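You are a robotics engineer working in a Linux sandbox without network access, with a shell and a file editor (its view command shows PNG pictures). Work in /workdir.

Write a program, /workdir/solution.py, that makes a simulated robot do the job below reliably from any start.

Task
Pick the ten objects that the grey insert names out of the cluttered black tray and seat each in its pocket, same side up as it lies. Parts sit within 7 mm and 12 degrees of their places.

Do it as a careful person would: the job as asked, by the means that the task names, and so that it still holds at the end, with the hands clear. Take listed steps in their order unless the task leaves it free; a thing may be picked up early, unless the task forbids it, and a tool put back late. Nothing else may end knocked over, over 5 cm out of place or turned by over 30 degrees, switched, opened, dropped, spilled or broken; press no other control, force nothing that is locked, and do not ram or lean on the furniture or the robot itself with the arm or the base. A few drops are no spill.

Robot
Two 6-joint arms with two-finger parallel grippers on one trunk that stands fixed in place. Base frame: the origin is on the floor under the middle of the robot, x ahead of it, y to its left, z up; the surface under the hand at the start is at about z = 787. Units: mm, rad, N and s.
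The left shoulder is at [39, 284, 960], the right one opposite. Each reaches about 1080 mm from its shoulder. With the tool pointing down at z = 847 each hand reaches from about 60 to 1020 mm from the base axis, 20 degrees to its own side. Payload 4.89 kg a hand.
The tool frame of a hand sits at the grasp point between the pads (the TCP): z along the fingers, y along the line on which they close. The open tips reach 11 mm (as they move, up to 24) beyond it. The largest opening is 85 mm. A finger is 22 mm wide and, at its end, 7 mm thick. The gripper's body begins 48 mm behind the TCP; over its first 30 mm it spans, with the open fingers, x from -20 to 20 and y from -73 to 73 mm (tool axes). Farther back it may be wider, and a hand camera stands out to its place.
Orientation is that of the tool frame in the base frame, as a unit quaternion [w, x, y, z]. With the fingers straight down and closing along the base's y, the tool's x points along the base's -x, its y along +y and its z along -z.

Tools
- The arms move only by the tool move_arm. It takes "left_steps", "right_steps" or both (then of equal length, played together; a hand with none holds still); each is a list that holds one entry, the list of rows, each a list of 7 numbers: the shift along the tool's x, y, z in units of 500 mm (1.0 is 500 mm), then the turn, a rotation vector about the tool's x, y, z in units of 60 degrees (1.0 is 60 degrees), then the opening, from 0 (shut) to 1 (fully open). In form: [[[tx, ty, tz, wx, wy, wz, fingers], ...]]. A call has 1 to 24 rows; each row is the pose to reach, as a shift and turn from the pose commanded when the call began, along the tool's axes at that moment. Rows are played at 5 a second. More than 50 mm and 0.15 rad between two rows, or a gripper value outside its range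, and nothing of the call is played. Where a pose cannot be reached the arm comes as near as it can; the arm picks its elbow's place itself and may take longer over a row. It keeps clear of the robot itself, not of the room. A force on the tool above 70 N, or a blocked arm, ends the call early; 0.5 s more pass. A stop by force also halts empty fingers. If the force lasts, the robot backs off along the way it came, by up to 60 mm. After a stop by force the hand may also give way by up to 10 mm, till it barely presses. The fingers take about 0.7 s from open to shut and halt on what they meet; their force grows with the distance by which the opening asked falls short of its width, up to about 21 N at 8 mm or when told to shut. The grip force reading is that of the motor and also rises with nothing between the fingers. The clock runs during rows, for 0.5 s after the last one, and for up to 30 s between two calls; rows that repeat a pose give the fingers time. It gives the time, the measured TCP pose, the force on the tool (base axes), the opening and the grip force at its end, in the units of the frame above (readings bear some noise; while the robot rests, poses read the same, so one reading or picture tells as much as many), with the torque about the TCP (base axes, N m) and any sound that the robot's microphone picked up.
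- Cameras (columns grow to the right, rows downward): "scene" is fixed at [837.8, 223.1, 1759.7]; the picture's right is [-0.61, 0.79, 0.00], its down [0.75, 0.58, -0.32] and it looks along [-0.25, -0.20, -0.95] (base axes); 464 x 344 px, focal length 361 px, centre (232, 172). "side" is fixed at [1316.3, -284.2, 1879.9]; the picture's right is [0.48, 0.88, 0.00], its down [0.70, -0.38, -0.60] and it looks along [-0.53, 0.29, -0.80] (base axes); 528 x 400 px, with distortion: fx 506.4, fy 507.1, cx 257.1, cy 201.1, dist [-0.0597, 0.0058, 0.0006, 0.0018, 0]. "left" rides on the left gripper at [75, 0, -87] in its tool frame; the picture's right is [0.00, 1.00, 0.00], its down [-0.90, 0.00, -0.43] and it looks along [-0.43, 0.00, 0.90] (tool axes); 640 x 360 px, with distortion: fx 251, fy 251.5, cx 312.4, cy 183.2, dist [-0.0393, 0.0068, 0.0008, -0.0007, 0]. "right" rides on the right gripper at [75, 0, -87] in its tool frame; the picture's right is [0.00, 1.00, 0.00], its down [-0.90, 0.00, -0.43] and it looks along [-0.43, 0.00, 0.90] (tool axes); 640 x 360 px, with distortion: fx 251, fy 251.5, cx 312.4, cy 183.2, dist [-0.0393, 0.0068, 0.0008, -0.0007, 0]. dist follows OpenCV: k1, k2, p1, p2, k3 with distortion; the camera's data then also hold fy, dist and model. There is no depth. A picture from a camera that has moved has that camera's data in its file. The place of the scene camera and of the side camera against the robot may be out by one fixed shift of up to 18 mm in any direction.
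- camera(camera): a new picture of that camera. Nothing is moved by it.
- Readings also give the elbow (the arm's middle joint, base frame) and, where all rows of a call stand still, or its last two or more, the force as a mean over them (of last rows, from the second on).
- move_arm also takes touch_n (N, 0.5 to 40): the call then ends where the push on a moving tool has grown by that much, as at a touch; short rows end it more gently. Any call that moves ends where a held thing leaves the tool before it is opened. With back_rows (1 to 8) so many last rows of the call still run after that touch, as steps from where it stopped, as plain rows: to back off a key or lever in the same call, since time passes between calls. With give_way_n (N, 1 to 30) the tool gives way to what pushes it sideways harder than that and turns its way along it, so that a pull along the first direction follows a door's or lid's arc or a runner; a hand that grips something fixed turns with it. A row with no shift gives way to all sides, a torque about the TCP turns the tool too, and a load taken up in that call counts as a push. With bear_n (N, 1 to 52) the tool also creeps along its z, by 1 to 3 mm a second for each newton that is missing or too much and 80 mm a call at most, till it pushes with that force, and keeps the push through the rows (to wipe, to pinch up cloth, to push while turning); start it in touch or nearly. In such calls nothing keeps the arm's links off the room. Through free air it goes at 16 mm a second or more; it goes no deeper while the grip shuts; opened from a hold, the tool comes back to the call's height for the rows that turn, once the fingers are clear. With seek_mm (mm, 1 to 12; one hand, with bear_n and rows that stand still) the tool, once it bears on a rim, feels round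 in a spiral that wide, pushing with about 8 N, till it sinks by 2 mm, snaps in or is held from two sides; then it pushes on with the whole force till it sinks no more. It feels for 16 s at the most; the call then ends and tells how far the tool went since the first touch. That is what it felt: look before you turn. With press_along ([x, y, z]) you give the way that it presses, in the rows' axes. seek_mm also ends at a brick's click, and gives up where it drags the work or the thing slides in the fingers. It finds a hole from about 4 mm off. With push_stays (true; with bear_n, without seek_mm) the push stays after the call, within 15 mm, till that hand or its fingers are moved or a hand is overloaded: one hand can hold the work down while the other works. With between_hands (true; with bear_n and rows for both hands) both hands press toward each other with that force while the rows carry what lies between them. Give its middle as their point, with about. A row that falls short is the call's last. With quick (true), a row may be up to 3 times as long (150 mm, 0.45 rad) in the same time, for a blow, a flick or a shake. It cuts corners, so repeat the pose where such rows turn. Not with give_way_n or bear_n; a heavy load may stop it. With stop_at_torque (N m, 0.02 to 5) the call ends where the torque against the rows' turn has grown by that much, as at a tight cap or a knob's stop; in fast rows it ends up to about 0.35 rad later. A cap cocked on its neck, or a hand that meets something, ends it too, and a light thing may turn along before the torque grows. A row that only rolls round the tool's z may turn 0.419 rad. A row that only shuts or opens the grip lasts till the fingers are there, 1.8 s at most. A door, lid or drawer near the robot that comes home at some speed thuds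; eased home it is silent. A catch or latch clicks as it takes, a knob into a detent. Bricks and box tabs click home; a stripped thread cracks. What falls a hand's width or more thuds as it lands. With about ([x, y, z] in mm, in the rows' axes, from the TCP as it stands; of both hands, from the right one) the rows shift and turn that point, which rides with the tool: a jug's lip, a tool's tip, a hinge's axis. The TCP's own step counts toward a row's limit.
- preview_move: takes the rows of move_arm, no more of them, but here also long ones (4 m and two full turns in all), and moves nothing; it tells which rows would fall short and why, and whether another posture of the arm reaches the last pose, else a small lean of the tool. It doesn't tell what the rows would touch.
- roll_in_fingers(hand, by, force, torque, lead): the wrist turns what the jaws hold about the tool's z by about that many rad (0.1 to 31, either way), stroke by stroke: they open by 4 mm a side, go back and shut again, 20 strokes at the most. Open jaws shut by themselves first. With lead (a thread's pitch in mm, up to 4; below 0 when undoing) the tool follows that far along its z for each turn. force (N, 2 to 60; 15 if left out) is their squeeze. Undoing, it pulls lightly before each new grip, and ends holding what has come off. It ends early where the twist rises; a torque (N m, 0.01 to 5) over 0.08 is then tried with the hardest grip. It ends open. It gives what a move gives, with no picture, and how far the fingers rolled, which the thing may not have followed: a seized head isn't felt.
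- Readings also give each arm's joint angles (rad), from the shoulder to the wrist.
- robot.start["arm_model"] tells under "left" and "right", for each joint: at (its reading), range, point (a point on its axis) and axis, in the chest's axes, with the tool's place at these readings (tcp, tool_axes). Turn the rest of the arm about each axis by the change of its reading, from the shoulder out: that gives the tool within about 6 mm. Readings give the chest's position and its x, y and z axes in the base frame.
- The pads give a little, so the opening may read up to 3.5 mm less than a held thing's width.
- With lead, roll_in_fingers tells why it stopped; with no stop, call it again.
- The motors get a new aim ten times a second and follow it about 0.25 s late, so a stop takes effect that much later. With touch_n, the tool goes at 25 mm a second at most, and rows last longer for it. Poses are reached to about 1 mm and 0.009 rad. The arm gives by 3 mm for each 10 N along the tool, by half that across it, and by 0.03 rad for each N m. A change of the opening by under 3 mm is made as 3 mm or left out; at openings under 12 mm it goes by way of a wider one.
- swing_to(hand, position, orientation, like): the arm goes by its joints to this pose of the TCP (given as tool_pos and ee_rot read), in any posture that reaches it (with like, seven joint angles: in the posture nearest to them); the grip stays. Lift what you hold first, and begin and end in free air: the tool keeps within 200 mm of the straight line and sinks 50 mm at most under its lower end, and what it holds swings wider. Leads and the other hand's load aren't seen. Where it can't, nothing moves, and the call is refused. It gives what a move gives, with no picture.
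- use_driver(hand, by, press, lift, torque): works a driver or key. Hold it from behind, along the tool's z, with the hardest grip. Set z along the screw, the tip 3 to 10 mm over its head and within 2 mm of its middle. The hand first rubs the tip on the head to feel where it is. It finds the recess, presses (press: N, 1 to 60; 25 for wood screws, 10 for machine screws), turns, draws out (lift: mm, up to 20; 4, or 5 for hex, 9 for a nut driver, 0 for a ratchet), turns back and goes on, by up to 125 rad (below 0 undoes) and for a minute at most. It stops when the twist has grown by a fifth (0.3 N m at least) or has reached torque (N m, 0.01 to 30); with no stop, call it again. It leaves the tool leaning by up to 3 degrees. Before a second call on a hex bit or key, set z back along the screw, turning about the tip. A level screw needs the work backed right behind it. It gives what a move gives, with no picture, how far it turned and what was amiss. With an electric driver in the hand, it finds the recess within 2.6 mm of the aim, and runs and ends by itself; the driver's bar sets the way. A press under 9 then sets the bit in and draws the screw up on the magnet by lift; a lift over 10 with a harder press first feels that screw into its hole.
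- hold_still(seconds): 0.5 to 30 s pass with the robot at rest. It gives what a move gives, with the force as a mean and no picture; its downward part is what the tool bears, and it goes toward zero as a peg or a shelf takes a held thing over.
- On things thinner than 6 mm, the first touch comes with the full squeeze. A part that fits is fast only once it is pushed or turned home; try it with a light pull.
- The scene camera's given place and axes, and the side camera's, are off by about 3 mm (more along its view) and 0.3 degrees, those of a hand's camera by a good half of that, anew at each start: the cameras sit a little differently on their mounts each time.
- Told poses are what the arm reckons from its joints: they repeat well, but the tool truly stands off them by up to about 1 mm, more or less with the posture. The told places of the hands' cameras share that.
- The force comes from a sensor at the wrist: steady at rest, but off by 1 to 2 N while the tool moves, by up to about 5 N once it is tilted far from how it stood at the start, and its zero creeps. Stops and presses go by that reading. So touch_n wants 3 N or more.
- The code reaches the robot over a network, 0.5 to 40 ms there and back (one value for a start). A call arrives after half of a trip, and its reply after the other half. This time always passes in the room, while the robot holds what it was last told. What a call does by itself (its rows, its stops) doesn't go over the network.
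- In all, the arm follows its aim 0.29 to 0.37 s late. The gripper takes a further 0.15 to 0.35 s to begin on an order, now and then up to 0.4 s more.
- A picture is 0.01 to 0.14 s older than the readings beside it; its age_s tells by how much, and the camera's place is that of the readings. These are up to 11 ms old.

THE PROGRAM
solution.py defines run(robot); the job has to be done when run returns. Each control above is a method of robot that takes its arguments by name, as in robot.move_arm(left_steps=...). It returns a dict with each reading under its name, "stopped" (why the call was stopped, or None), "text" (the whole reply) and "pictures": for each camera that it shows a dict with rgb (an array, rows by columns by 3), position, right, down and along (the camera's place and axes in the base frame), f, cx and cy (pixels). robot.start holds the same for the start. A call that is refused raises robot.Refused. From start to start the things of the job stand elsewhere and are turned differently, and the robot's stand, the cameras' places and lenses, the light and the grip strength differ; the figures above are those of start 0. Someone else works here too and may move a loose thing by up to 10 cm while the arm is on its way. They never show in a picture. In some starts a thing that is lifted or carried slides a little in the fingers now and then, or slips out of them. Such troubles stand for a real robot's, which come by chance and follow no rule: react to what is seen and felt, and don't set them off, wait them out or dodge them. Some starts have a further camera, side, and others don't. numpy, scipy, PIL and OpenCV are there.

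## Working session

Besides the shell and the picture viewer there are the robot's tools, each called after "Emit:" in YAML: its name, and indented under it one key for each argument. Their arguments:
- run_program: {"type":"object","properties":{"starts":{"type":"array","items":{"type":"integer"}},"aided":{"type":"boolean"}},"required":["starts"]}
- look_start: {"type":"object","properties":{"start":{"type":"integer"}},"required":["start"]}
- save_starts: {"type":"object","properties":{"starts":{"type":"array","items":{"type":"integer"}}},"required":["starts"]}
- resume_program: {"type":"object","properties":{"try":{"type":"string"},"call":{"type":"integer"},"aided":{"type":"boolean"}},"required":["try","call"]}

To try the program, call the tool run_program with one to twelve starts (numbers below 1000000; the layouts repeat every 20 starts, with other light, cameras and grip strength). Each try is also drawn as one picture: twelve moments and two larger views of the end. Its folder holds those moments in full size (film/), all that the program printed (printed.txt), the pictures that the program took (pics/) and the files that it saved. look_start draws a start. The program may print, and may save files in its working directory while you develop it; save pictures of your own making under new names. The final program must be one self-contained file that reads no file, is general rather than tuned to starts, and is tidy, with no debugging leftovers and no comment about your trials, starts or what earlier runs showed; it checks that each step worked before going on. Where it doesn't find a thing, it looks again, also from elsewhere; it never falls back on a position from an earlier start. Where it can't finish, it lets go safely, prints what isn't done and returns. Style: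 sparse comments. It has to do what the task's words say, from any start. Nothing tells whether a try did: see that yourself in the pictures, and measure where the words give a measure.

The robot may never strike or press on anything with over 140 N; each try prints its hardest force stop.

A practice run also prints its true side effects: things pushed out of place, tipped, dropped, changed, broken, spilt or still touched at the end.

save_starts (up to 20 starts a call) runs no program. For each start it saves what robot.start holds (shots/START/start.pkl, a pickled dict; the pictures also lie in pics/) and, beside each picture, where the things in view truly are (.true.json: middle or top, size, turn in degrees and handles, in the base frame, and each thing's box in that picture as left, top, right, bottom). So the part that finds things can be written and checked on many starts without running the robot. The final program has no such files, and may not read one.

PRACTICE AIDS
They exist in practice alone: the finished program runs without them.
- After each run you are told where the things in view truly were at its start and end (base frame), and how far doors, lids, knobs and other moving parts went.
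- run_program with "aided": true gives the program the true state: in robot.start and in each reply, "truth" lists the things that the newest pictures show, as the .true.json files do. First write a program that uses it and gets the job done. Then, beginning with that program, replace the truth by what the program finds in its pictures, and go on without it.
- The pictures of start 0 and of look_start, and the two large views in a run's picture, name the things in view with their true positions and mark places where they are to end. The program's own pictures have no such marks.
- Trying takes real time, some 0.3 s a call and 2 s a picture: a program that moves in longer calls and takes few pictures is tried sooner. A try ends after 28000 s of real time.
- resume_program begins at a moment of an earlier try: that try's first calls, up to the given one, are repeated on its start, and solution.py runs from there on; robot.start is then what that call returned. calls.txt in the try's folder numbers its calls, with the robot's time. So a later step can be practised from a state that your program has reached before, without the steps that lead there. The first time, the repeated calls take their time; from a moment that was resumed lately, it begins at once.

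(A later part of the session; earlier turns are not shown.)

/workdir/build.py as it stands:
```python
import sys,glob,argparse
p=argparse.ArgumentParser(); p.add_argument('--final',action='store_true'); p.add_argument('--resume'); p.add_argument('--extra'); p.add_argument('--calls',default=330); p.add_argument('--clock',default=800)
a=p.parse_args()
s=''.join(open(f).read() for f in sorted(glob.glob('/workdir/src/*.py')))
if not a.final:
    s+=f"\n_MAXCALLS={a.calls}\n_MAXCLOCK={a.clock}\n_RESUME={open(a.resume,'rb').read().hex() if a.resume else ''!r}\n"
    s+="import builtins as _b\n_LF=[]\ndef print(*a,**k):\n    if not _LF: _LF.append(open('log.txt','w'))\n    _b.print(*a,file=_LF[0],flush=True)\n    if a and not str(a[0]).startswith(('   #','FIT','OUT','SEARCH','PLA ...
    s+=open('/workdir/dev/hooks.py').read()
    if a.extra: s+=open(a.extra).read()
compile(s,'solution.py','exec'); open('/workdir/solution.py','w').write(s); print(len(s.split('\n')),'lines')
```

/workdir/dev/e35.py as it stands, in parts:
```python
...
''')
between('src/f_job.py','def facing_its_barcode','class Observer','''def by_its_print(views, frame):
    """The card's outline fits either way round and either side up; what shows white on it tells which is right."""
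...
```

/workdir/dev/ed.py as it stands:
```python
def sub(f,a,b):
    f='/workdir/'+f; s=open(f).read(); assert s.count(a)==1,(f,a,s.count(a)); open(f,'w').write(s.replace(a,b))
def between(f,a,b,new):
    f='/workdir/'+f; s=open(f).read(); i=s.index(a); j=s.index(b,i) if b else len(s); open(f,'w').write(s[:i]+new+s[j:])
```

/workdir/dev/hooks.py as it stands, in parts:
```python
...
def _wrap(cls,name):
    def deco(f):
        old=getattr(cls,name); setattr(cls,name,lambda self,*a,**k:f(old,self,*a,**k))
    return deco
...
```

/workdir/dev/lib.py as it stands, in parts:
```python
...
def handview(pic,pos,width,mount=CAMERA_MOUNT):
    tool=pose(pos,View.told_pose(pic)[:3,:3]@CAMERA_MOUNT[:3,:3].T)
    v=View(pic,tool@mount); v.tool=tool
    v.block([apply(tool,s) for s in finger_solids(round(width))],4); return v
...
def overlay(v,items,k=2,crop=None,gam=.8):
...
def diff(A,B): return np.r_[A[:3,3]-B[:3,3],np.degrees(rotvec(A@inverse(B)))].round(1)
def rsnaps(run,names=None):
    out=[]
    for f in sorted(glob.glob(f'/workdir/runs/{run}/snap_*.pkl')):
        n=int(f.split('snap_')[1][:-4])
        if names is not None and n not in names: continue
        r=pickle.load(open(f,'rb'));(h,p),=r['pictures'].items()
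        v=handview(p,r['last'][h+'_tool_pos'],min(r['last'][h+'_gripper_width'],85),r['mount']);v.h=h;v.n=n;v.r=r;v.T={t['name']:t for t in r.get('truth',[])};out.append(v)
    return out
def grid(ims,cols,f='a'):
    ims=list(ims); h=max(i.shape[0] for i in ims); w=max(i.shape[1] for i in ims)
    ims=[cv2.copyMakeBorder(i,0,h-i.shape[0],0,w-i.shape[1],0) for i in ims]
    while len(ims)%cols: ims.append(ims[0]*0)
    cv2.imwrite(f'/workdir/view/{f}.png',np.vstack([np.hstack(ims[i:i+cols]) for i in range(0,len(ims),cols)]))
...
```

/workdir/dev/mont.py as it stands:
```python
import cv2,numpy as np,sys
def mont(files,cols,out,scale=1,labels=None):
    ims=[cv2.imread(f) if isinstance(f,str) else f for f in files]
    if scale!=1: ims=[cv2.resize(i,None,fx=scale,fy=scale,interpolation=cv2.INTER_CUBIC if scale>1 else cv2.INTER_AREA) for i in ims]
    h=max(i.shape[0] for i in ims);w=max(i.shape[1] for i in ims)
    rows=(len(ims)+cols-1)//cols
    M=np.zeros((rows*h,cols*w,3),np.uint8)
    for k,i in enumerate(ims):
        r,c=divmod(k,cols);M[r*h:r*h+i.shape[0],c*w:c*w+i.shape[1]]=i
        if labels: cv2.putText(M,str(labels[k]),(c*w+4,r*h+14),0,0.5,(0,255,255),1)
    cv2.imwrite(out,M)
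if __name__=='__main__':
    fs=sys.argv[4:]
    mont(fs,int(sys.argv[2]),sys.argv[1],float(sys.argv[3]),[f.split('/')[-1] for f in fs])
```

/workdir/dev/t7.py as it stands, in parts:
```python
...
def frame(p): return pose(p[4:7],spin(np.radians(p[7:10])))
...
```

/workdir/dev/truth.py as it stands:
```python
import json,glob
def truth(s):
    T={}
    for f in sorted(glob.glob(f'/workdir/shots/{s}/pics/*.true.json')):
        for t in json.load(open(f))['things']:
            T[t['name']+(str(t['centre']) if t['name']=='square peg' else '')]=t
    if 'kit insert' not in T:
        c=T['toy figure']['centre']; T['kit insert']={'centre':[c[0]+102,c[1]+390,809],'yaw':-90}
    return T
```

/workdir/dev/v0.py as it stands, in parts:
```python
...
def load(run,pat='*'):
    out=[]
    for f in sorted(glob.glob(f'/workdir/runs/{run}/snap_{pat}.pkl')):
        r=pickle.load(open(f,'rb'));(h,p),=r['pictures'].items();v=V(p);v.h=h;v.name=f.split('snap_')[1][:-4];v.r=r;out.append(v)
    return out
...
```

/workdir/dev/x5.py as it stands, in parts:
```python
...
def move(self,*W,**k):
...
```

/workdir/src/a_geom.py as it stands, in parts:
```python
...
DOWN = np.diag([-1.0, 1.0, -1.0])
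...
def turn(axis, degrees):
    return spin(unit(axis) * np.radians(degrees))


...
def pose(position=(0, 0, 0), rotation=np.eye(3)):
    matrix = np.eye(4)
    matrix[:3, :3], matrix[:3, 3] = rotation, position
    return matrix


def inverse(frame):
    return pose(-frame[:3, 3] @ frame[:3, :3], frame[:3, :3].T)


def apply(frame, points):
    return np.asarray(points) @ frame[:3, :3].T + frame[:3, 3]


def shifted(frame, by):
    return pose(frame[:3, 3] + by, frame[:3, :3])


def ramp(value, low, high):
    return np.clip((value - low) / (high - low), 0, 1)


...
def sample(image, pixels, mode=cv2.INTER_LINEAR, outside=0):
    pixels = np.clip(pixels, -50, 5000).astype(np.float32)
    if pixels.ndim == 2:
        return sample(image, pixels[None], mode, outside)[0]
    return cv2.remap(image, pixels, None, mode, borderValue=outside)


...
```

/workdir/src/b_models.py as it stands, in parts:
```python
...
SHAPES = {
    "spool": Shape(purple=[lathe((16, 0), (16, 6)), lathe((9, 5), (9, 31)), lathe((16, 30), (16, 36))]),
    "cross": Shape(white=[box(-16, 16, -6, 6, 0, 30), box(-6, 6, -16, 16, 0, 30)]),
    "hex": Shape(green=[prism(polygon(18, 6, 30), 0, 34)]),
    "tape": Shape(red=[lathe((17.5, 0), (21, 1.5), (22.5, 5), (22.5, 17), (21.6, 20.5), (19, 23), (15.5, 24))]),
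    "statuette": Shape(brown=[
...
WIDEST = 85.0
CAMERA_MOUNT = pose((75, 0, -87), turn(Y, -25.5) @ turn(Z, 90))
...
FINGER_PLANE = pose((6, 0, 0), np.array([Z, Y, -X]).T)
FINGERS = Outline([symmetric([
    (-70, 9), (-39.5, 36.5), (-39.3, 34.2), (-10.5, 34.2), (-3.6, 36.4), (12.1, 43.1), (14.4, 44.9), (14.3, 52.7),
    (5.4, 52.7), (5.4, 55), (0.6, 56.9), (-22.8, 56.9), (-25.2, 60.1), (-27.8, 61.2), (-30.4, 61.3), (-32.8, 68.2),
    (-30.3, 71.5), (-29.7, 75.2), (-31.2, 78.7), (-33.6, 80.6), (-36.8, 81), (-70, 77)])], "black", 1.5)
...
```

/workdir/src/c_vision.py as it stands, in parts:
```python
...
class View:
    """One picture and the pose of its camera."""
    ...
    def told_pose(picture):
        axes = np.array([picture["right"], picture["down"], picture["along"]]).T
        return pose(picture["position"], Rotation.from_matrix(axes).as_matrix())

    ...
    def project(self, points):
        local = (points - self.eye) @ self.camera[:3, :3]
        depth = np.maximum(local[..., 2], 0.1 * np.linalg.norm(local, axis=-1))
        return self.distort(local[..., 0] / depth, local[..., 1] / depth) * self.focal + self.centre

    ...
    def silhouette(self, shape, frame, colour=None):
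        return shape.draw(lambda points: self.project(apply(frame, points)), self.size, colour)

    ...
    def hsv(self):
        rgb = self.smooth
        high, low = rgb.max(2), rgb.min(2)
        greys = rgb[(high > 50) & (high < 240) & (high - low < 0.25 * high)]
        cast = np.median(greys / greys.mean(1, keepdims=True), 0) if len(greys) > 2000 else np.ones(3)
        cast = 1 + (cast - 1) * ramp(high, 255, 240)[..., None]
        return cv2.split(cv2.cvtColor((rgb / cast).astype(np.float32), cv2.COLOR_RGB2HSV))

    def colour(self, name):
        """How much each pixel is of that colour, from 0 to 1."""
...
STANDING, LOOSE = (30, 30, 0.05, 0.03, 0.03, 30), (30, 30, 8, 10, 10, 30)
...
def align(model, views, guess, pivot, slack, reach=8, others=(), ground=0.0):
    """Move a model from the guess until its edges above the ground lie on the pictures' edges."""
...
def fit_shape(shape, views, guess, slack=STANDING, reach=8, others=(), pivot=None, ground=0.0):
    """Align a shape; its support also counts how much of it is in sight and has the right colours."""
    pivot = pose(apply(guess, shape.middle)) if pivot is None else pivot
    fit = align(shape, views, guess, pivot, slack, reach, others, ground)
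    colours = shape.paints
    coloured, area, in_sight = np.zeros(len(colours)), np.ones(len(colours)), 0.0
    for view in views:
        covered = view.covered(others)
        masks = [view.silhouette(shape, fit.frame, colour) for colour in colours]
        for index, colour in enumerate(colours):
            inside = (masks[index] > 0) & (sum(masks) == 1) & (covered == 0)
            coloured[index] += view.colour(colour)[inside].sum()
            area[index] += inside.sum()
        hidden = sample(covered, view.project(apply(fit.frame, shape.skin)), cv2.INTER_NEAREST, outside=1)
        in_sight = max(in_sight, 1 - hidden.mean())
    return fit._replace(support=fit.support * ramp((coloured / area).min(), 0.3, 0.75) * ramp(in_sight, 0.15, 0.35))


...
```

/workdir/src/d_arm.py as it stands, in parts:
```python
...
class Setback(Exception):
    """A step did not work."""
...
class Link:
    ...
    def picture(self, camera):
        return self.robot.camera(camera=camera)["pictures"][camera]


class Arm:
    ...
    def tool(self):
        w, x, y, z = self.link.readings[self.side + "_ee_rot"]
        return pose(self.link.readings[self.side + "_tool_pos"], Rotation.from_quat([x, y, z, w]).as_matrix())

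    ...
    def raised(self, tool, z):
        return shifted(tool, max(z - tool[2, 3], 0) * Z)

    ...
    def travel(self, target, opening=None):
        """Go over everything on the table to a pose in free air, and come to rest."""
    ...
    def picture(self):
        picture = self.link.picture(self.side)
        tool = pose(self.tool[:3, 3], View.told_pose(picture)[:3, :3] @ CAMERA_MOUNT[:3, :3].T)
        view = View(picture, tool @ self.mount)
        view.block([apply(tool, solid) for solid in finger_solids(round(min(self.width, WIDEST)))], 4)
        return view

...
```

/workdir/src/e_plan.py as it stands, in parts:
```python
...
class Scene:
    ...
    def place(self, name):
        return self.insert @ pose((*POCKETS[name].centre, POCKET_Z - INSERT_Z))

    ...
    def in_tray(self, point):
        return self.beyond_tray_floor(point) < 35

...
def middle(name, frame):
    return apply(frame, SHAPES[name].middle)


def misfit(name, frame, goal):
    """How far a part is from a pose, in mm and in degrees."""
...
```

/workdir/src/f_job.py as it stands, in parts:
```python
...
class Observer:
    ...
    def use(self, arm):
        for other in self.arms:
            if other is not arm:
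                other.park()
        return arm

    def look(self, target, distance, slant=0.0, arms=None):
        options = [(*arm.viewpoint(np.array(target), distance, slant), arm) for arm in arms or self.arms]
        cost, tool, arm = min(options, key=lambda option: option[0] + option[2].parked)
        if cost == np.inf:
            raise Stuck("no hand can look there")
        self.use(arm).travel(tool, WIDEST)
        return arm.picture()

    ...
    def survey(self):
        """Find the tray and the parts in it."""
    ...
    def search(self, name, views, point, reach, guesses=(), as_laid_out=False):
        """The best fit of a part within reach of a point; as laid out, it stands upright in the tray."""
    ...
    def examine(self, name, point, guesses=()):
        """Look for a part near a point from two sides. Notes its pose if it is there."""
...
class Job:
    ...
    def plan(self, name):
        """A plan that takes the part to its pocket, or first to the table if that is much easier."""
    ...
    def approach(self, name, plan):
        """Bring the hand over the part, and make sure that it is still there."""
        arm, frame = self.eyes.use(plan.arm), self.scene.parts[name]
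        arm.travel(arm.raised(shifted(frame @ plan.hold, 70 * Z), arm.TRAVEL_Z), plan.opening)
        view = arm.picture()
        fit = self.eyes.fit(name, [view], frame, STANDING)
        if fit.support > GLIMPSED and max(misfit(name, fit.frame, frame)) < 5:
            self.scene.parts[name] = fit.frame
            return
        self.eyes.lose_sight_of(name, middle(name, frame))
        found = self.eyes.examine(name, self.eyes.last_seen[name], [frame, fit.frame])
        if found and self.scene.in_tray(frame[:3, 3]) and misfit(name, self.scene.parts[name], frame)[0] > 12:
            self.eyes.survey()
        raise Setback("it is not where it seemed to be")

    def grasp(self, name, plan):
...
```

View /tmp/m1.png

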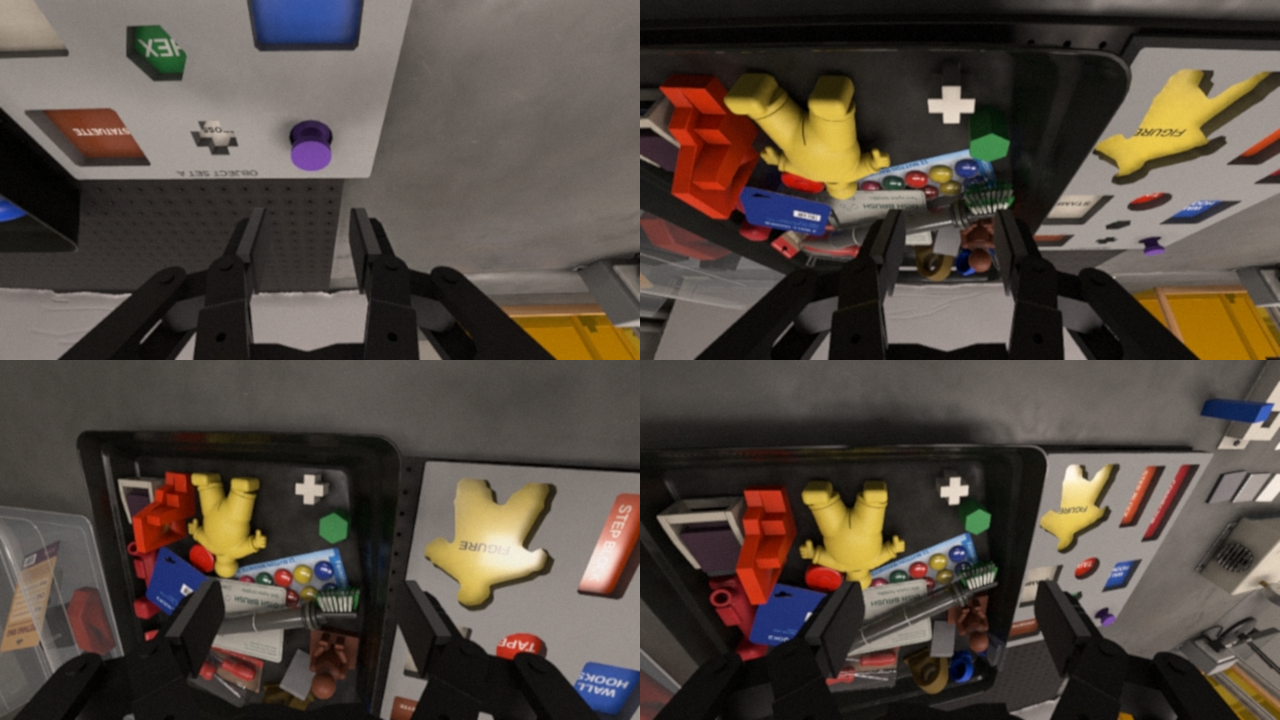

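```bash
cd /workdir/dev; cat >> lib.py <<'EOF'
import json
from PIL import Image
def loadpic(run,name):
    f=glob.glob(f'/workdir/runs/{run}/pics/{name:03d}_*.png')[0]
    p=json.load(open(f[:-4]+'.json')); p['rgb']=np.array(Image.open(f).convert('RGB')); p['h']=f.split('_')[-1][:-4]; return p
def picview(run,name,width=85,mount=CAMERA_MOUNT):
    p=loadpic(run,name); mount=mount[p['h']] if isinstance(mount,dict) else mount
    v=handview(p,(View.told_pose(p)@inverse(CAMERA_MOUNT))[:3,3],width,mount); v.n=name; v.h=p['h']; return v
def picmount(run,name):
    v=picview(run,name); v.blocked[:]=0
    fit=align(FINGERS,[v],v.tool@FINGER_PLANE,v.camera,(3,3,3,.15,.15,.15),14); print('cal',v.h,round(fit.support,2))
    return FINGER_PLANE@inverse(fit.frame)@v.camera
EOF
cat > c9.py <<'EOF'
from lib import *
run='022_start1002'
M={'right':picmount(run,8),'left':picmount(run,16)}
F=pose((726,0,803))
ims=[]
for n,w in ((39,47),(41,85),(43,85),(46,47),(274,47)):
    v=picview(run,n,w,M); sh=SHAPES['cross']
    a=align(sh,[v],F,pose(apply(F,sh.middle)),STANDING,8); f=fit_shape(sh,[v],F)
    m=v.silhouette(sh,f.frame)>0
    print(n,round(a.support,2),round(f.support,2),v.colour('white')[m].mean().round(2),diff(f.frame,F),np.percentile(v.hsv[2][m],[5,25,50,75]),np.percentile(v.hsv[1][m],[5,25,50,75,95]))
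    ims.append(overlay(v,[(sh,f.frame)],4,50))
grid(ims,3)
EOF
python c9.py
```

```text
cal right 0.83
cal left 0.78
39 0.77 0.41 0.54 [ 0.6 -0.3  0.  -0.  -0.   0.1] [ 17.62  25.98  56.62 200.57] [0.04 0.05 0.07 0.12 0.18]
41 0.8 0.8 0.96 [ 0.9 -0.4  0.  -0.  -0.   0.3] [ 53.95 100.92 174.56 190.8 ] [0.02 0.03 0.03 0.05 0.09]
43 0.75 0.75 0.8 [ 0.3 -0.8  0.   0.  -0.  -0.4] [ 30.98  49.13 167.14 212.7 ] [0.01 0.01 0.02 0.07 0.14]
46 0.73 0.35 0.51 [ 0.3 -0.2  0.  -0.  -0.  -0. ] [ 16.06  23.99  41.66 194.9 ] [0.04 0.05 0.07 0.12 0.19]/workdir/dev/c9.py:10: RuntimeWarning: Mean of empty slice.
  print(n,round(a.support,2),round(f.support,2),v.colour('white')[m].mean().round(2),diff(f.frame,F),np.percentile(v.hsv[2][m],[5,25,50,75]),np.percentile(v.hsv[1][m],[5,25,50,75,95]))
numpy/_core/_methods.py:144: RuntimeWarning: invalid value encountered in divide
  ret = ret.dtype.type(ret / rcount)
Traceback (most recent call last):
  File "/workdir/dev/c9.py", line 10, in <module>
    print(n,round(a.support,2),round(f.support,2),v.colour('white')[m].mean().round(2),diff(f.frame,F),np.percentile(v.hsv[2][m],[5,25,50,75]),np.percentile(v.hsv[1][m],[5,25,50,75,95]))
                                                                                                       ~~~~~~~~~~~~~^^^^^^^^^^^^^^^^^^^^^^^^^^
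IndexError: index -1 is out of bounds for axis 0 with size 0
```

View /workdir/view/a.png

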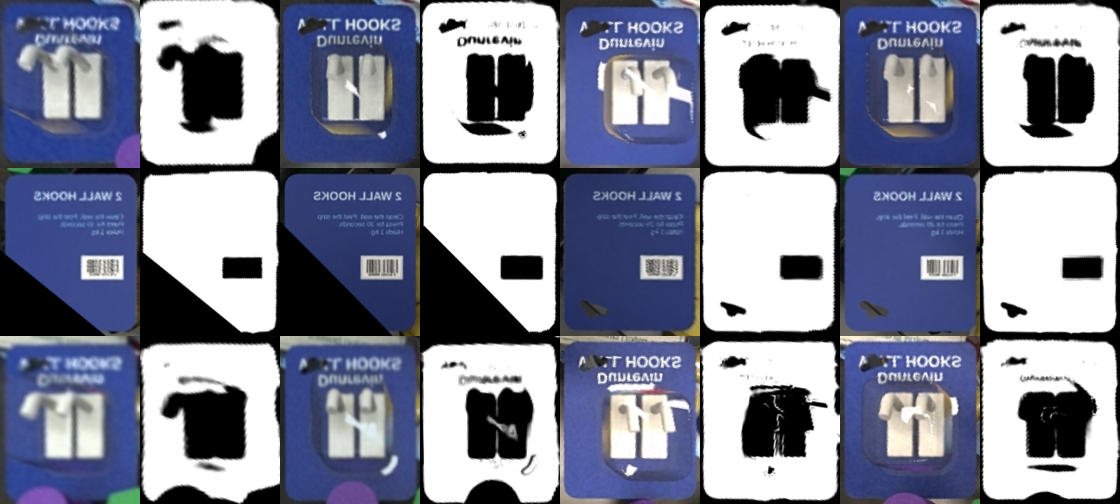

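```bash
cd /workdir/dev; python - <<'EOF'
from lib import *
run='022_start1002'
ims=[cv2.putText(np.ascontiguousarray(loadpic(run,n)['rgb'][:,:,::-1]),str(n),(5,20),0,.7,(0,255,255),2) for n in (163,168,173,175,181,185,188,191)]
grid(ims,2)
EOF
```

```text
(no output)
```

View /workdir/view/a.png

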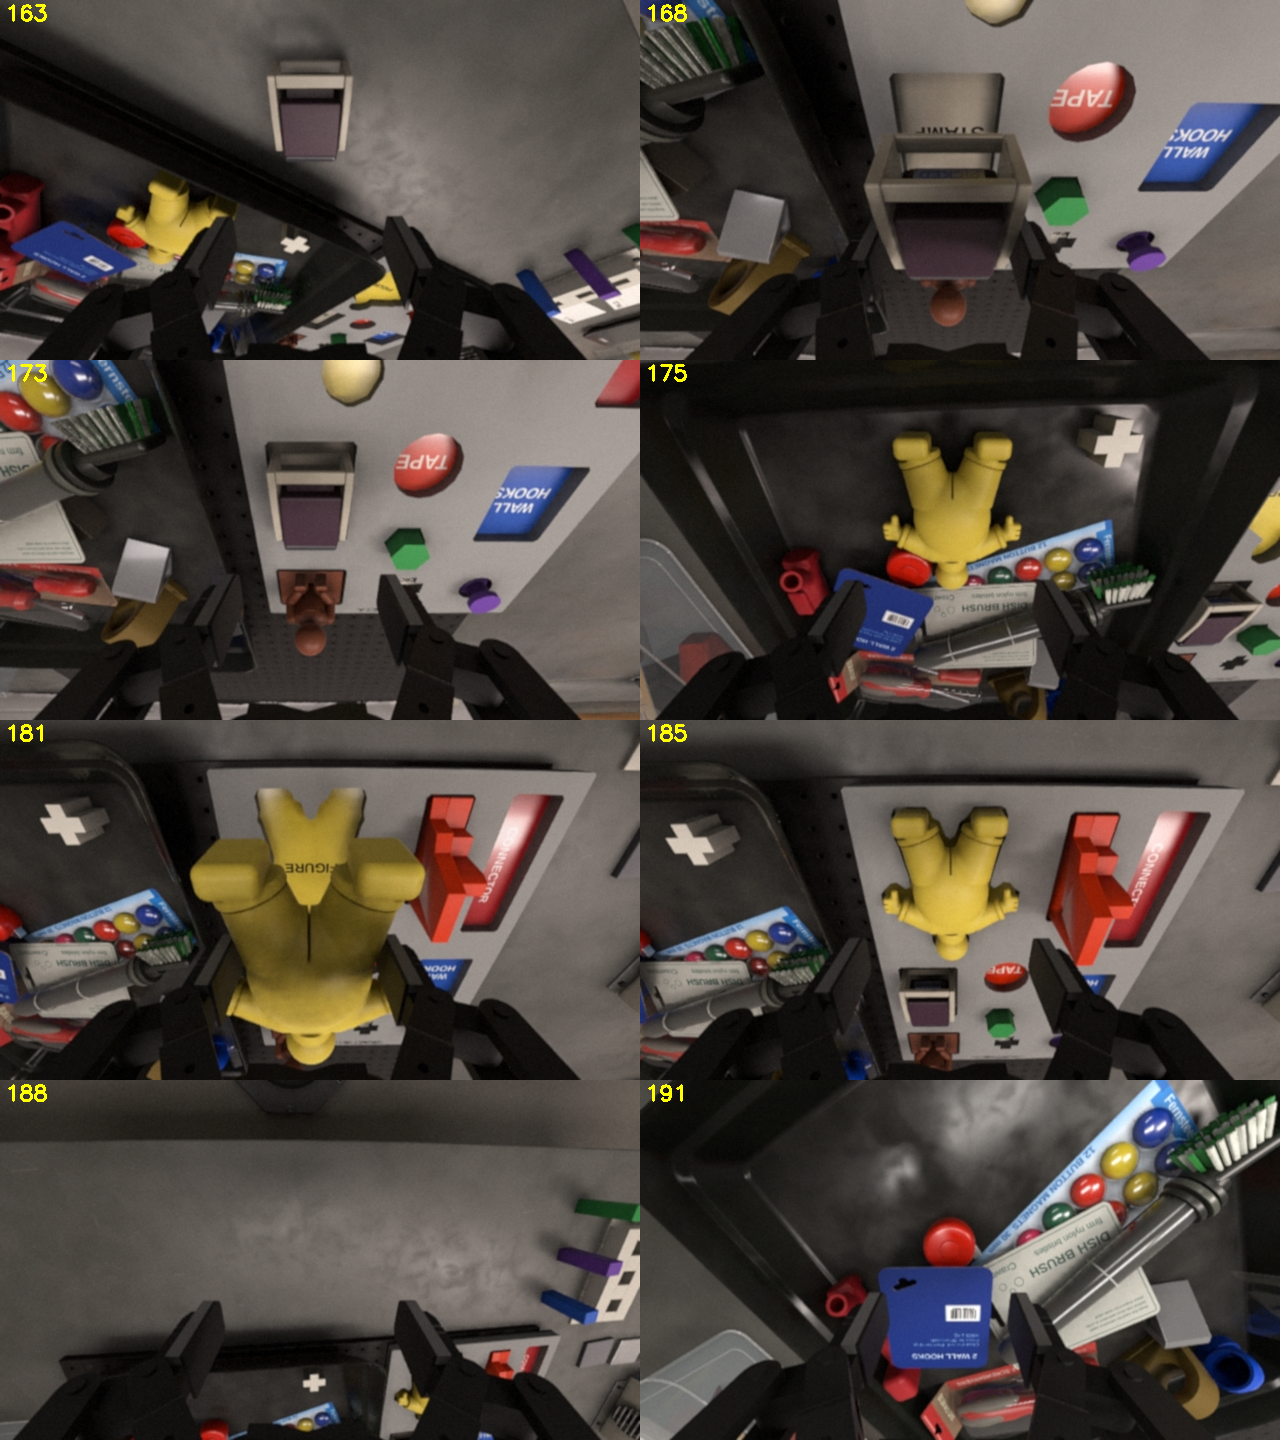

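```bash
cd /workdir/dev; python - <<'EOF'
from lib import *
def crop(im,x,y,r=110,k=3):
    im=im[max(y-r,0):y+r,x-r:x+r,::-1]; im=(255*(im/255)**.7).astype(np.uint8); return cv2.resize(im,None,fx=k,fy=k,interpolation=cv2.INTER_CUBIC)
ims=[crop(loadpic('022_start1002',168)['rgb'],310,200,100,3),crop(loadpic('022_start1002',173)['rgb'],310,135,75,4)]
# normal run: pictures whose camera is near the stamp pocket
for run,c in (('022_start1001',(872,172)),):
    for f in sorted(glob.glob(f'/workdir/runs/{run}/pics/*.json')):
        p=json.load(open(f)); t=(View.told_pose(p)@inverse(CAMERA_MOUNT))[:3,3]
        if abs(t[1]-c[1])<8 and -90<t[0]-c[0]<20: print(f[-14:],t); n=int(f.split('/')[-1][:3]); ims.append(crop(loadpic(run,n)['rgb'],310,200 if t[2]<920 else 135,100 if t[2]<920 else 75,3 if t[2]<920 else 4))
grid(ims[:4],2)
EOF
```

```text
/132_left.json [879.59 170.12 900.44]
/136_left.json [879.56 170.01 935.57]
```

View /workdir/view/a.png

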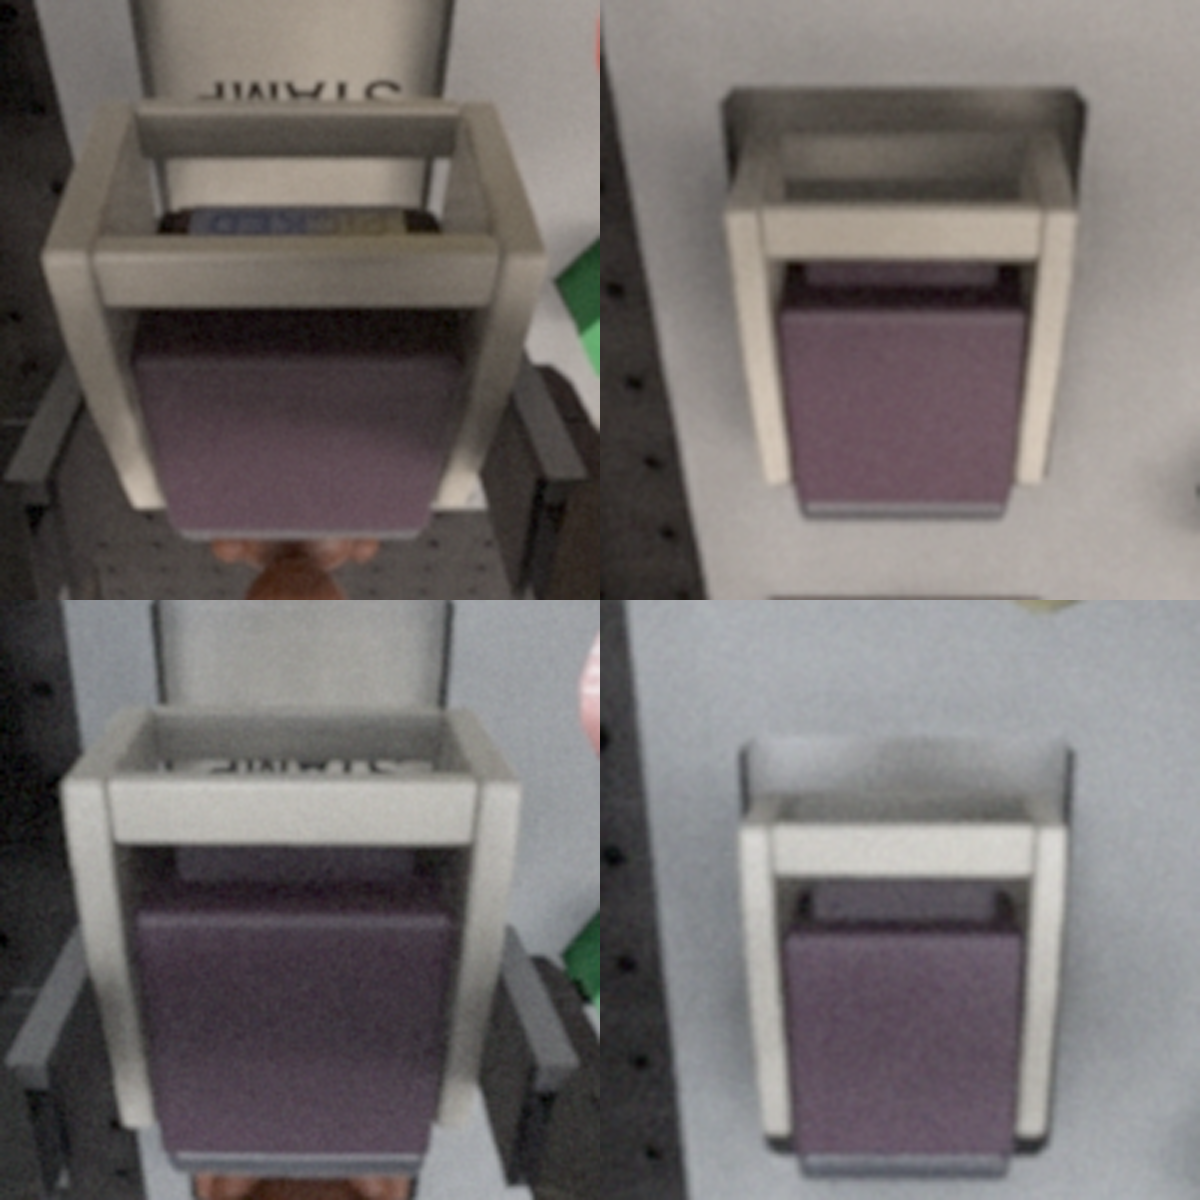

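```bash
cd /workdir/dev; cat > u1.py <<'EOF'
import glob,pickle,collections
N={'spool':'spool','cross':'cross block','hex':'hex prism','tape':'round tape measure','statuette':'printed statuette','step block':'printed step block','figure':'toy figure','connector':'pipe connector','stamp':'self-inking stamp','hook pack':'wall hook pack'}
stat=collections.defaultdict(collections.Counter); ex=collections.defaultdict(list)
for d in sorted(glob.glob('/workdir/runs/0[12]*')):
    try: log=open(d+'/log.txt').read()
    except: continue
    seq=collections.defaultdict(list)
    for f in sorted(glob.glob(d+'/snap_*.pkl')):
        r=pickle.load(open(f,'rb'))
        for t in r.get('truth',[]): seq[t['name']].append((int(f[-7:-4]),t['tilt']))
    for n,tn in N.items():
        k=sum(1 for l in log.split('\n') if l.startswith(n+':') and ('DROP' in l or 'left the tool' in l))
        if k and seq[tn]:
            stat[n]['drops']+=k; stat[n]['runs']+=1
            ts=[t for _,t in seq[tn]]
            stat[n]['side']+=any(60<t<120 for t in ts); stat[n]['over']+=any(t>140 for t in ts); stat[n]['endover']+=ts[-1]>140
            if ts[-1]>140 and n in('tape','stamp'):
                ch=[(c,t) for (c,t),(c0,t0) in zip(seq[tn][1:],seq[tn]) if abs(t-t0)>15]; ex[n].append((d[-12:],ch))
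for n in N: print(n,dict(stat[n]))
for n in ex:
    for e in ex[n]: print(n,e)
EOF
timeout 550 python u1.py; python - <<'EOF'
import json,glob
f=glob.glob('/workdir/shots/3/pics/*scene*.true.json')[0]
d=json.load(open(f)); print(type(d)); 
for t in (d if isinstance(d,list) else d.get('things',[])):
    if t['name'] in('round tape measure','self-inking stamp','spool','hex prism','kit insert'): print(t)
EOF
```

```text
<class 'dict'>
{'name': 'self-inking stamp', 'centre': [561.0, -351.0, 821.0], 'size': [60.0, 36.0, 66.0], 'yaw': 89.0, 'tilt': 92, 'foot_top_z': [802.0, 840.0], 'box': [122, 172, 152, 198]}
{'name': 'round tape measure', 'centre': [638.0, -264.0, 815.0], 'size': [45.0, 45.0, 24.0], 'yaw': -90.0, 'tilt': 0, 'foot_top_z': [803.0, 827.0], 'box': [158, 211, 176, 230]}
{'name': 'hex prism', 'centre': [567.0, -69.0, 820.0], 'size': [36.0, 31.0, 34.0], 'yaw': 0.0, 'tilt': 0, 'foot_top_z': [803.0, 837.0], 'box': [240, 190, 253, 207]}
{'name': 'spool', 'centre': [567.0, -132.0, 821.0], 'size': [32.0, 32.0, 36.0], 'yaw': -90.0, 'tilt': 0, 'foot_top_z': [803.0, 839.0], 'box': [216, 188, 228, 204]}
{'name': 'kit insert', 'centre': [690.0, 170.0, 809.0], 'size': [300.0, 400.0, 19.0], 'yaw': -90.0, 'tilt': 0, 'foot_top_z': [800.0, 819.0], 'box': [275, 173, 408, 344]}Traceback (most recent call last):
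  File "/workdir/dev/u1.py", line 10, in <module>
    for t in r.get('truth',[]): seq[t['name']].append((int(f[-7:-4]),t['tilt']))
                                                                     ~^^^^^^^^
KeyError: 'tilt'
```

```bash
cd /workdir/dev; sed -i "s/t\['tilt'\]/t.get('tilt',0)/" u1.py; timeout 550 python u1.py; grep -h "^FIT check stamp\|^SEARCH stamp" ../runs/01[0-9]*/log.txt | grep -o "yaw.*z" | awk '{print int(($2+405)/90)%4*90, int(($4+15)/30)*30}' | sort | uniq -c
```

```text
spool {'drops': 5, 'runs': 5, 'side': 1, 'over': 1, 'endover': 1}
cross {'drops': 3, 'runs': 3, 'side': 2, 'over': 2, 'endover': 2}
hex {'drops': 3, 'runs': 3, 'side': 1, 'over': 1, 'endover': 1}
tape {'drops': 3, 'runs': 3, 'side': 1, 'over': 1, 'endover': 1}
statuette {'drops': 6, 'runs': 6, 'side': 2, 'over': 0, 'endover': 0}
step block {'drops': 2, 'runs': 2, 'side': 1, 'over': 0, 'endover': 0}
figure {'drops': 2, 'runs': 2, 'side': 0, 'over': 0, 'endover': 0}
connector {'drops': 8, 'runs': 5, 'side': 2, 'over': 0, 'endover': 0}
stamp {'drops': 1, 'runs': 1, 'side': 1, 'over': 0, 'endover': 0}
hook pack {'drops': 23, 'runs': 17, 'side': 0, 'over': 2, 'endover': 2}
tape ('018_start103', [(269, 180)])
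    200 90 90
```

```bash
cd /workdir/dev; ls ../runs | cut -d_ -f1 | uniq -c | tr '\n' ' '; cat > u2.py <<'EOF'
import glob,re,sys
for f in sorted(glob.glob(f'/workdir/runs/{sys.argv[1]}/log.txt')):
    L=open(f).read().split('\n')
    for i,l in enumerate(L):
        if l.startswith('   #') and 'left the tool' in l:
            g=[k for k in L[:i] if 'set_opening<grasp' in k or 'set_opening<pinch' in k]
            n=[k for k in L[:i] if k.startswith('PLAN')][-1][5:].split(' cost')[0]
            s=[k for k in L[i:] if k.startswith('SEARCH '+n) and 'TRUE' in k]
            t=lambda k:int(k.split()[1][:-1])
            print(f.split('/')[3],n,'dt',t(l)-t(g[-1]) if g else None,l.split()[3],l.split()[4],re.search(r'row \d+',l).group(0),re.search(r'\[.*?\]',l).group(0),s[0].split('TRUE')[1] if s else '')
EOF
python u2.py '*'; python - <<'EOF'
from lib import *
V=[v for v in rsnaps('018_start103') if 'round tape measure' in v.T]
ims=[]
for v in V:
    t=v.T['round tape measure']; c=np.array(t['centre']); d=np.linalg.norm(v.eye-c); u=v.project(c).astype(int); r=int(251*32/d)
    if d<330 and r<u[0]<640-r and r<u[1]<360-r and not v.blocked[u[1],u[0]]:
        im=cv2.resize(v.rgb[u[1]-r:u[1]+r,u[0]-r:u[0]+r,::-1].astype(np.uint8),(200,200),interpolation=cv2.INTER_CUBIC)
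        ims.append((t['tilt'],cv2.putText(im,f"{v.n} t{t['tilt']} d{d:.0f}",(2,14),0,.5,(0,255,255),1)))
a=[i for t,i in ims if t<90][-12:]; b=[i for t,i in ims if t>=90][:12]
grid(a+b,6)
EOF
```

```text
      1 002       1 003       1 004       1 005       1 006       1 007       1 008       1 009       1 010       1 011       1 012       1 013       3 014       8 015       8 016       8 017       6 018       8 019       6 020       6 021      12 022 008_start9 figure dt 2 transfer<seat n6 row 5 [679.9, -119.3, 919.4]  [683.0, -119.0, 824.0] yaw -91.0 tilt 0 z [803.0, 845.0]
015_start103 spool dt 22 travel<deliver n3 row 3 [845.0, 258.3, 934.7]  [840.0, 260.0, 824.0] yaw -91.0 tilt 0 z [806.0, 842.0]
015_start103 hook pack dt 8 travel<deliver_pack n14 row 11 [685.8, 174.8, 989.5]  [715.0, 87.0, 859.0] yaw -85.0 tilt 4 z [837.0, 882.0]
015_start105 hex dt 6 lower<deliver n3 row 3 [966.3, 358.7, 873.4]  [972.0, 362.0, 823.0] yaw 30.0 tilt 0 z [806.0, 840.0]
015_start105 connector dt 2 transfer<seat n6 row 5 [939.8, -181.8, 939.1]  [895.0, -173.0, 828.0] yaw -87.0 tilt 0 z [803.0, 852.0]
015_start105 connector dt 2 transfer<seat n6 row 6 [940.0, -176.2, 959.6]  [921.0, -176.0, 828.0] yaw -89.0 tilt 0 z [803.0, 852.0]
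015_start105 connector dt 4 travel<deliver n15 row 8 [662.9, 260.7, 935.4]  [579.0, 135.0, 804.0] yaw 21.0 tilt 90 z [783.0, 824.0]
015_start108 tape dt 9 lower<deliver n3 row 3 [838.5, 364.3, 863.6]  [843.0, 360.0, 818.0] yaw -90.0 tilt 0 z [806.0, 830.0]
015_start110 spool dt 5 travel<deliver n13 row 11 [877.6, 245.0, 944.4]  [819.0, 158.0, 830.0] yaw -79.0 tilt 31 z [806.0, 854.0]
017_start103 statuette dt 2 transfer<seat n6 row 6 [756.3, -61.4, 960.4]  [758.0, -61.0, 846.0] yaw -93.0 tilt 0 z [803.0, 890.0]
017_start105 figure dt 9 feel<lower n24 row 15 [768.3, 296.9, 885.2]  [777.0, 297.0, 827.0] yaw -90.0 tilt 0 z [806.0, 848.0]
017_start202 connector dt 3 hover<deliver n18 row 3 [840.6, -267.5, 969.0]  [915.0, -239.0, 819.0] yaw -4.0 tilt 90 z [799.0, 840.0]
017_start202 connector dt 5 hover<deliver n18 row 15 [530.9, -28.9, 881.5]  [559.0, -30.0, 804.0] yaw -70.0 tilt 87 z [785.0, 824.0]
017_start204 tape dt 10 feel<lower n18 row 18 [845.5, 161.3, 852.7]  [844.0, 162.0, 818.0] yaw -90.0 tilt 0 z [806.0, 830.0]
018_start103 figure dt 25 hover<deliver n5 row 5 [329.6, 0.2, 883.9]  [351.0, -2.0, 808.0] yaw -85.0 tilt 0 z [787.0, 829.0]
021_start103 statuette dt 7 feel<lower n24 row 13 [844.5, 71.6, 920.3]  [839.0, 71.0, 849.0] yaw -89.0 tilt 0 z [806.0, 893.0]
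```

View /workdir/view/a.png

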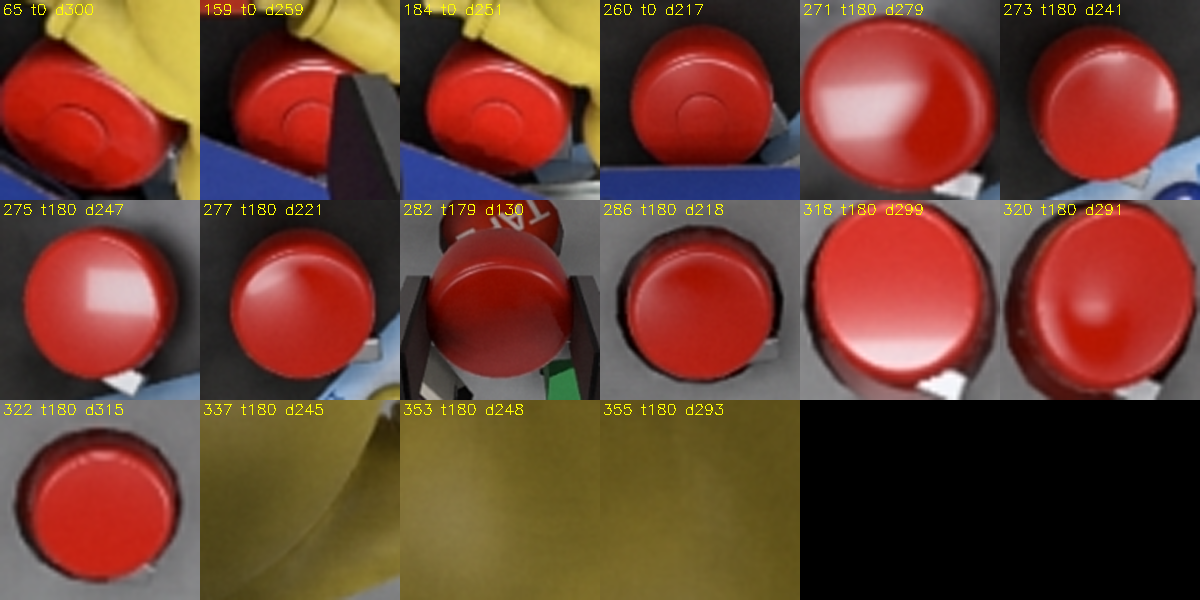

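```bash
cd /workdir/dev; cat > u3.py <<'EOF'
from lib import *
out={-1:[],1:[]}
for run in sorted(glob.glob('/workdir/runs/0[12]*')):
    run=run.split('/')[-1]
    for f in sorted(glob.glob(f'/workdir/runs/{run}/snap_*.pkl')):
        r=pickle.load(open(f,'rb')); T={t['name']:t for t in r.get('truth',[])}
        t=T.get('self-inking stamp')
        if not t or 'state' not in r or 'stamp' not in r['state']['parts']: continue
        F=r['state']['parts']['stamp']
        if np.linalg.norm(middle('stamp',F)-t['centre'])>9: continue
        (h,p),=r['pictures'].items(); e=apply(inverse(F),np.array(p['position']))-(0,0,18)
        s=int(np.sign(e[0])); q=abs(e[0])/np.linalg.norm(e)**2
        if abs(e[0])/np.linalg.norm(e)>.55: out[s].append((q,run,int(f[-7:-4]),F))
ims=[]
for s in (-1,1):
    k=0
    for q,run,n,F in sorted(out[s],key=lambda o:-o[0]):
        v,=rsnaps(run,[n]); ys,zs=np.meshgrid(np.arange(-32,32,.25)*s,np.arange(40,-4,-.25)); P=np.stack([0*ys+(43 if s>0 else -23),ys,zs],-1)
        px=v.project(apply(F,P))
        if sample(v.blocked,px,0,1).mean()>.3: continue
        im=(255*(sample(v.rgb,px,cv2.INTER_CUBIC).clip(0,255)[:,:,::-1]/255)**.6).astype(np.uint8)
        ims.append(cv2.putText(np.ascontiguousarray(im),f'{run[:3]}_{run[9:]} {n} {1/q:.0f}',(2,12),0,.45,(0,255,255),1)); k+=1
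        if k==10: break
    while len(ims)%5: ims.append(ims[0]*0)
grid(ims,5)
EOF
timeout 550 python u3.py
```

```text
(no output)
```

View /workdir/view/a.png

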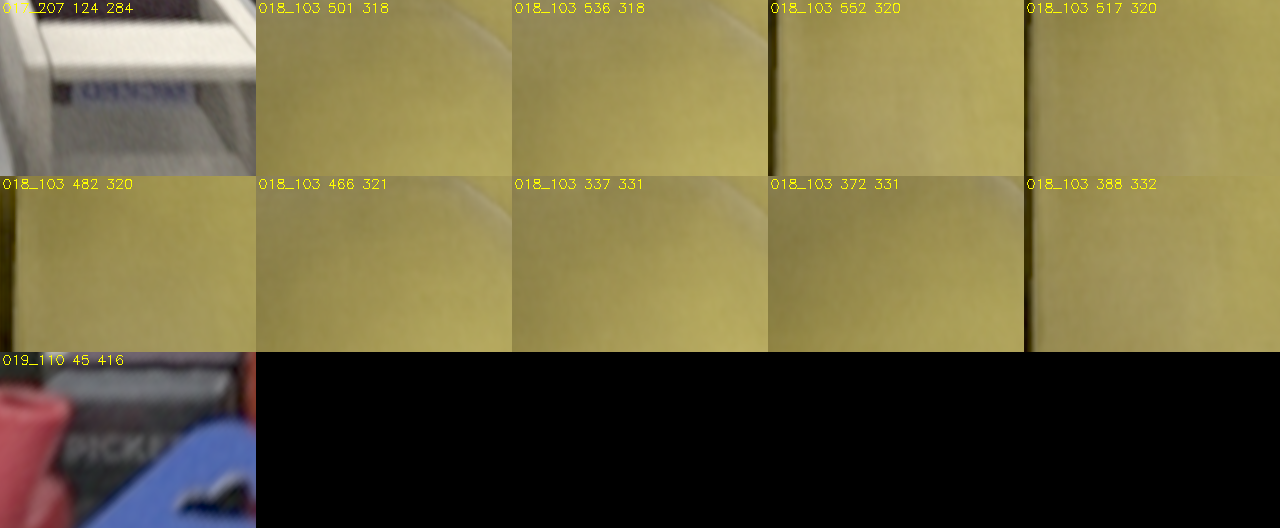

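```bash
cd /workdir/dev; cp -r ../src ../src_bak19; python - <<'EOF'
from ed import *
sub('src/c_vision.py','''    return fit._replace(support=fit.support * ramp((coloured / area).min(), 0.3, 0.75) * ramp(in_sight, 0.15, 0.35))
''','''    # The shaded sides of a white thing may be as dark as the tray.
    share = (coloured / area / [0.77 if colour == "white" else 1 for colour in colours]).min()
    return fit._replace(support=fit.support * ramp(share, 0.3, 0.75) * ramp(in_sight, 0.15, 0.35))
''')
sub('src/f_job.py','''        arm.travel(arm.raised(shifted(frame @ plan.hold, 70 * Z), arm.TRAVEL_Z), plan.opening)
        view = arm.picture()
        fit = self.eyes.fit(name, [view], frame, STANDING)
''','''        over = arm.raised(shifted(frame @ plan.hold, 70 * Z), arm.TRAVEL_Z)
        arm.travel(over, plan.opening)
        fit = self.eyes.fit(name, [arm.picture()], frame, STANDING)
''')
sub('src/f_job.py','''        found = self.eyes.examine(name, self.eyes.last_seen[name], [frame, fit.frame])
        if found and self.scene.in_tray(frame[:3, 3]) and misfit(name, self.scene.parts[name], frame)[0] > 12:
            self.eyes.survey()
        raise Setback("it is not where it seemed to be")
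''','''        if self.eyes.examine(name, self.eyes.last_seen[name], [frame, fit.frame]):
            distance, degrees = misfit(name, self.scene.parts[name], frame)
            if max(distance, degrees) < 2.5:
                self.scene.parts[name] = frame
                self.eyes.use(arm).travel(over, plan.opening)
                return
            if distance > 12 and self.scene.in_tray(frame[:3, 3]):
                self.eyes.survey()
        raise Setback("it is not where it seemed to be")
''')
EOF
cat s1.py; cat x5.py; cat > x7.py <<'EOF'
def _close(job):
    sc=job.scene; arm=job.arms[0]
    for tilt,z in ((30,868),(40,868),(22,868)):
        die=apply(sc.place('stamp'),(-23,0,18)); R=turn(Y,-tilt)@DOWN
        tool=pose((die[0]-10-(tilt-30)*1.2,die[1],z),R)
        job.eyes.use(arm).travel(arm.raised(tool,arm.TRAVEL_Z),WIDEST); arm.move(tool,step=20,pause=2); v=arm.picture(); print('DIE',tilt,v.n)
    for s in (24,0,-24):
        v=job.eyes.look(middle('tape',sc.place('tape')),200,s); print('BUTTON',s,v.n)
@_wrap(Job,'work')
def _(old,self):
    old(self); _close(self)
EOF
cd ..; python build.py --extra dev/x7.py --calls 520 --clock 1500
```

```text
from lib import *
def first(run):
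    V=[v for v in rsnaps(run,range(7,24)) if v.tool[2,3]>1000 and not v.r['state']['parts']][-4:]
    st=pickle.load(open(sorted(glob.glob(f'../runs/{run}/state_*.pkl'))[0],'rb')); return V,st
if __name__=='__main__':
  for d in sum((sorted(glob.glob('../runs/'+p)) for p in sys.argv[1:]),[]):
    run=os.path.basename(d); V,st=first(run); job=mkjob(st); sc=job.scene; sc.parts={}; sc.tray=find_tray(V).frame; T={}
    for v in V: T.update(v.T)
    out=[]; t=time.time()
    for n in PLAINEST_FIRST:
        f=job.eyes.search(n,V,sc.tray[:3,3],260,(),True)
        if f.support>GLIMPSED: sc.parts[n]=f.frame
        e=max(misfit(n,f.frame,tpose(n,T[N[n]]))) if f.frame is not None else 99
        out.append(f"{n[:4]} {f.support:.2f}"+(f' !{e:.0f}' if e>4 else ''))
    print(run[-3:],*out,f'{time.time()-t:.0f}s',flush=True)
_rng=np.random.default_rng(); _done=set(); _move=Arm.move
def move(self,*W,**k):
    f=_sys._getframe(1)
    if f.f_code.co_name=='hover' and len(W)>3 and f.f_locals['name'] not in _done:
        n=f.f_locals['name']; _done.add(n)
        if _rng.random()<(0.8 if n==PACK else 0.4):
            ps=[self.tool]
            for w in W: ps+=self.between(ps[-1],w,45)
            ps=ps[1:]; j=int(_rng.integers(0,min(len(ps)-1,19))); o=inverse(self.tool)
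            rows=[np.r_[s[:3,3]/500,rotvec(s)/np.radians(60),0 if i<j else min(1,(self.width+25)/85)].tolist() for i,s in enumerate(o@p for p in (ps+ps[-1:]*5)[:j+5])]
            self.link.move(**{self.side+'_steps':[rows]}); self.opening=min(self.width,85)
            _move(self,shifted(self.tool,60*Z))
            raise Setback(f'DROP {j}/{len(ps)}')
    return _move(self,*W,**k)
Arm.move=move
2065 lines
```

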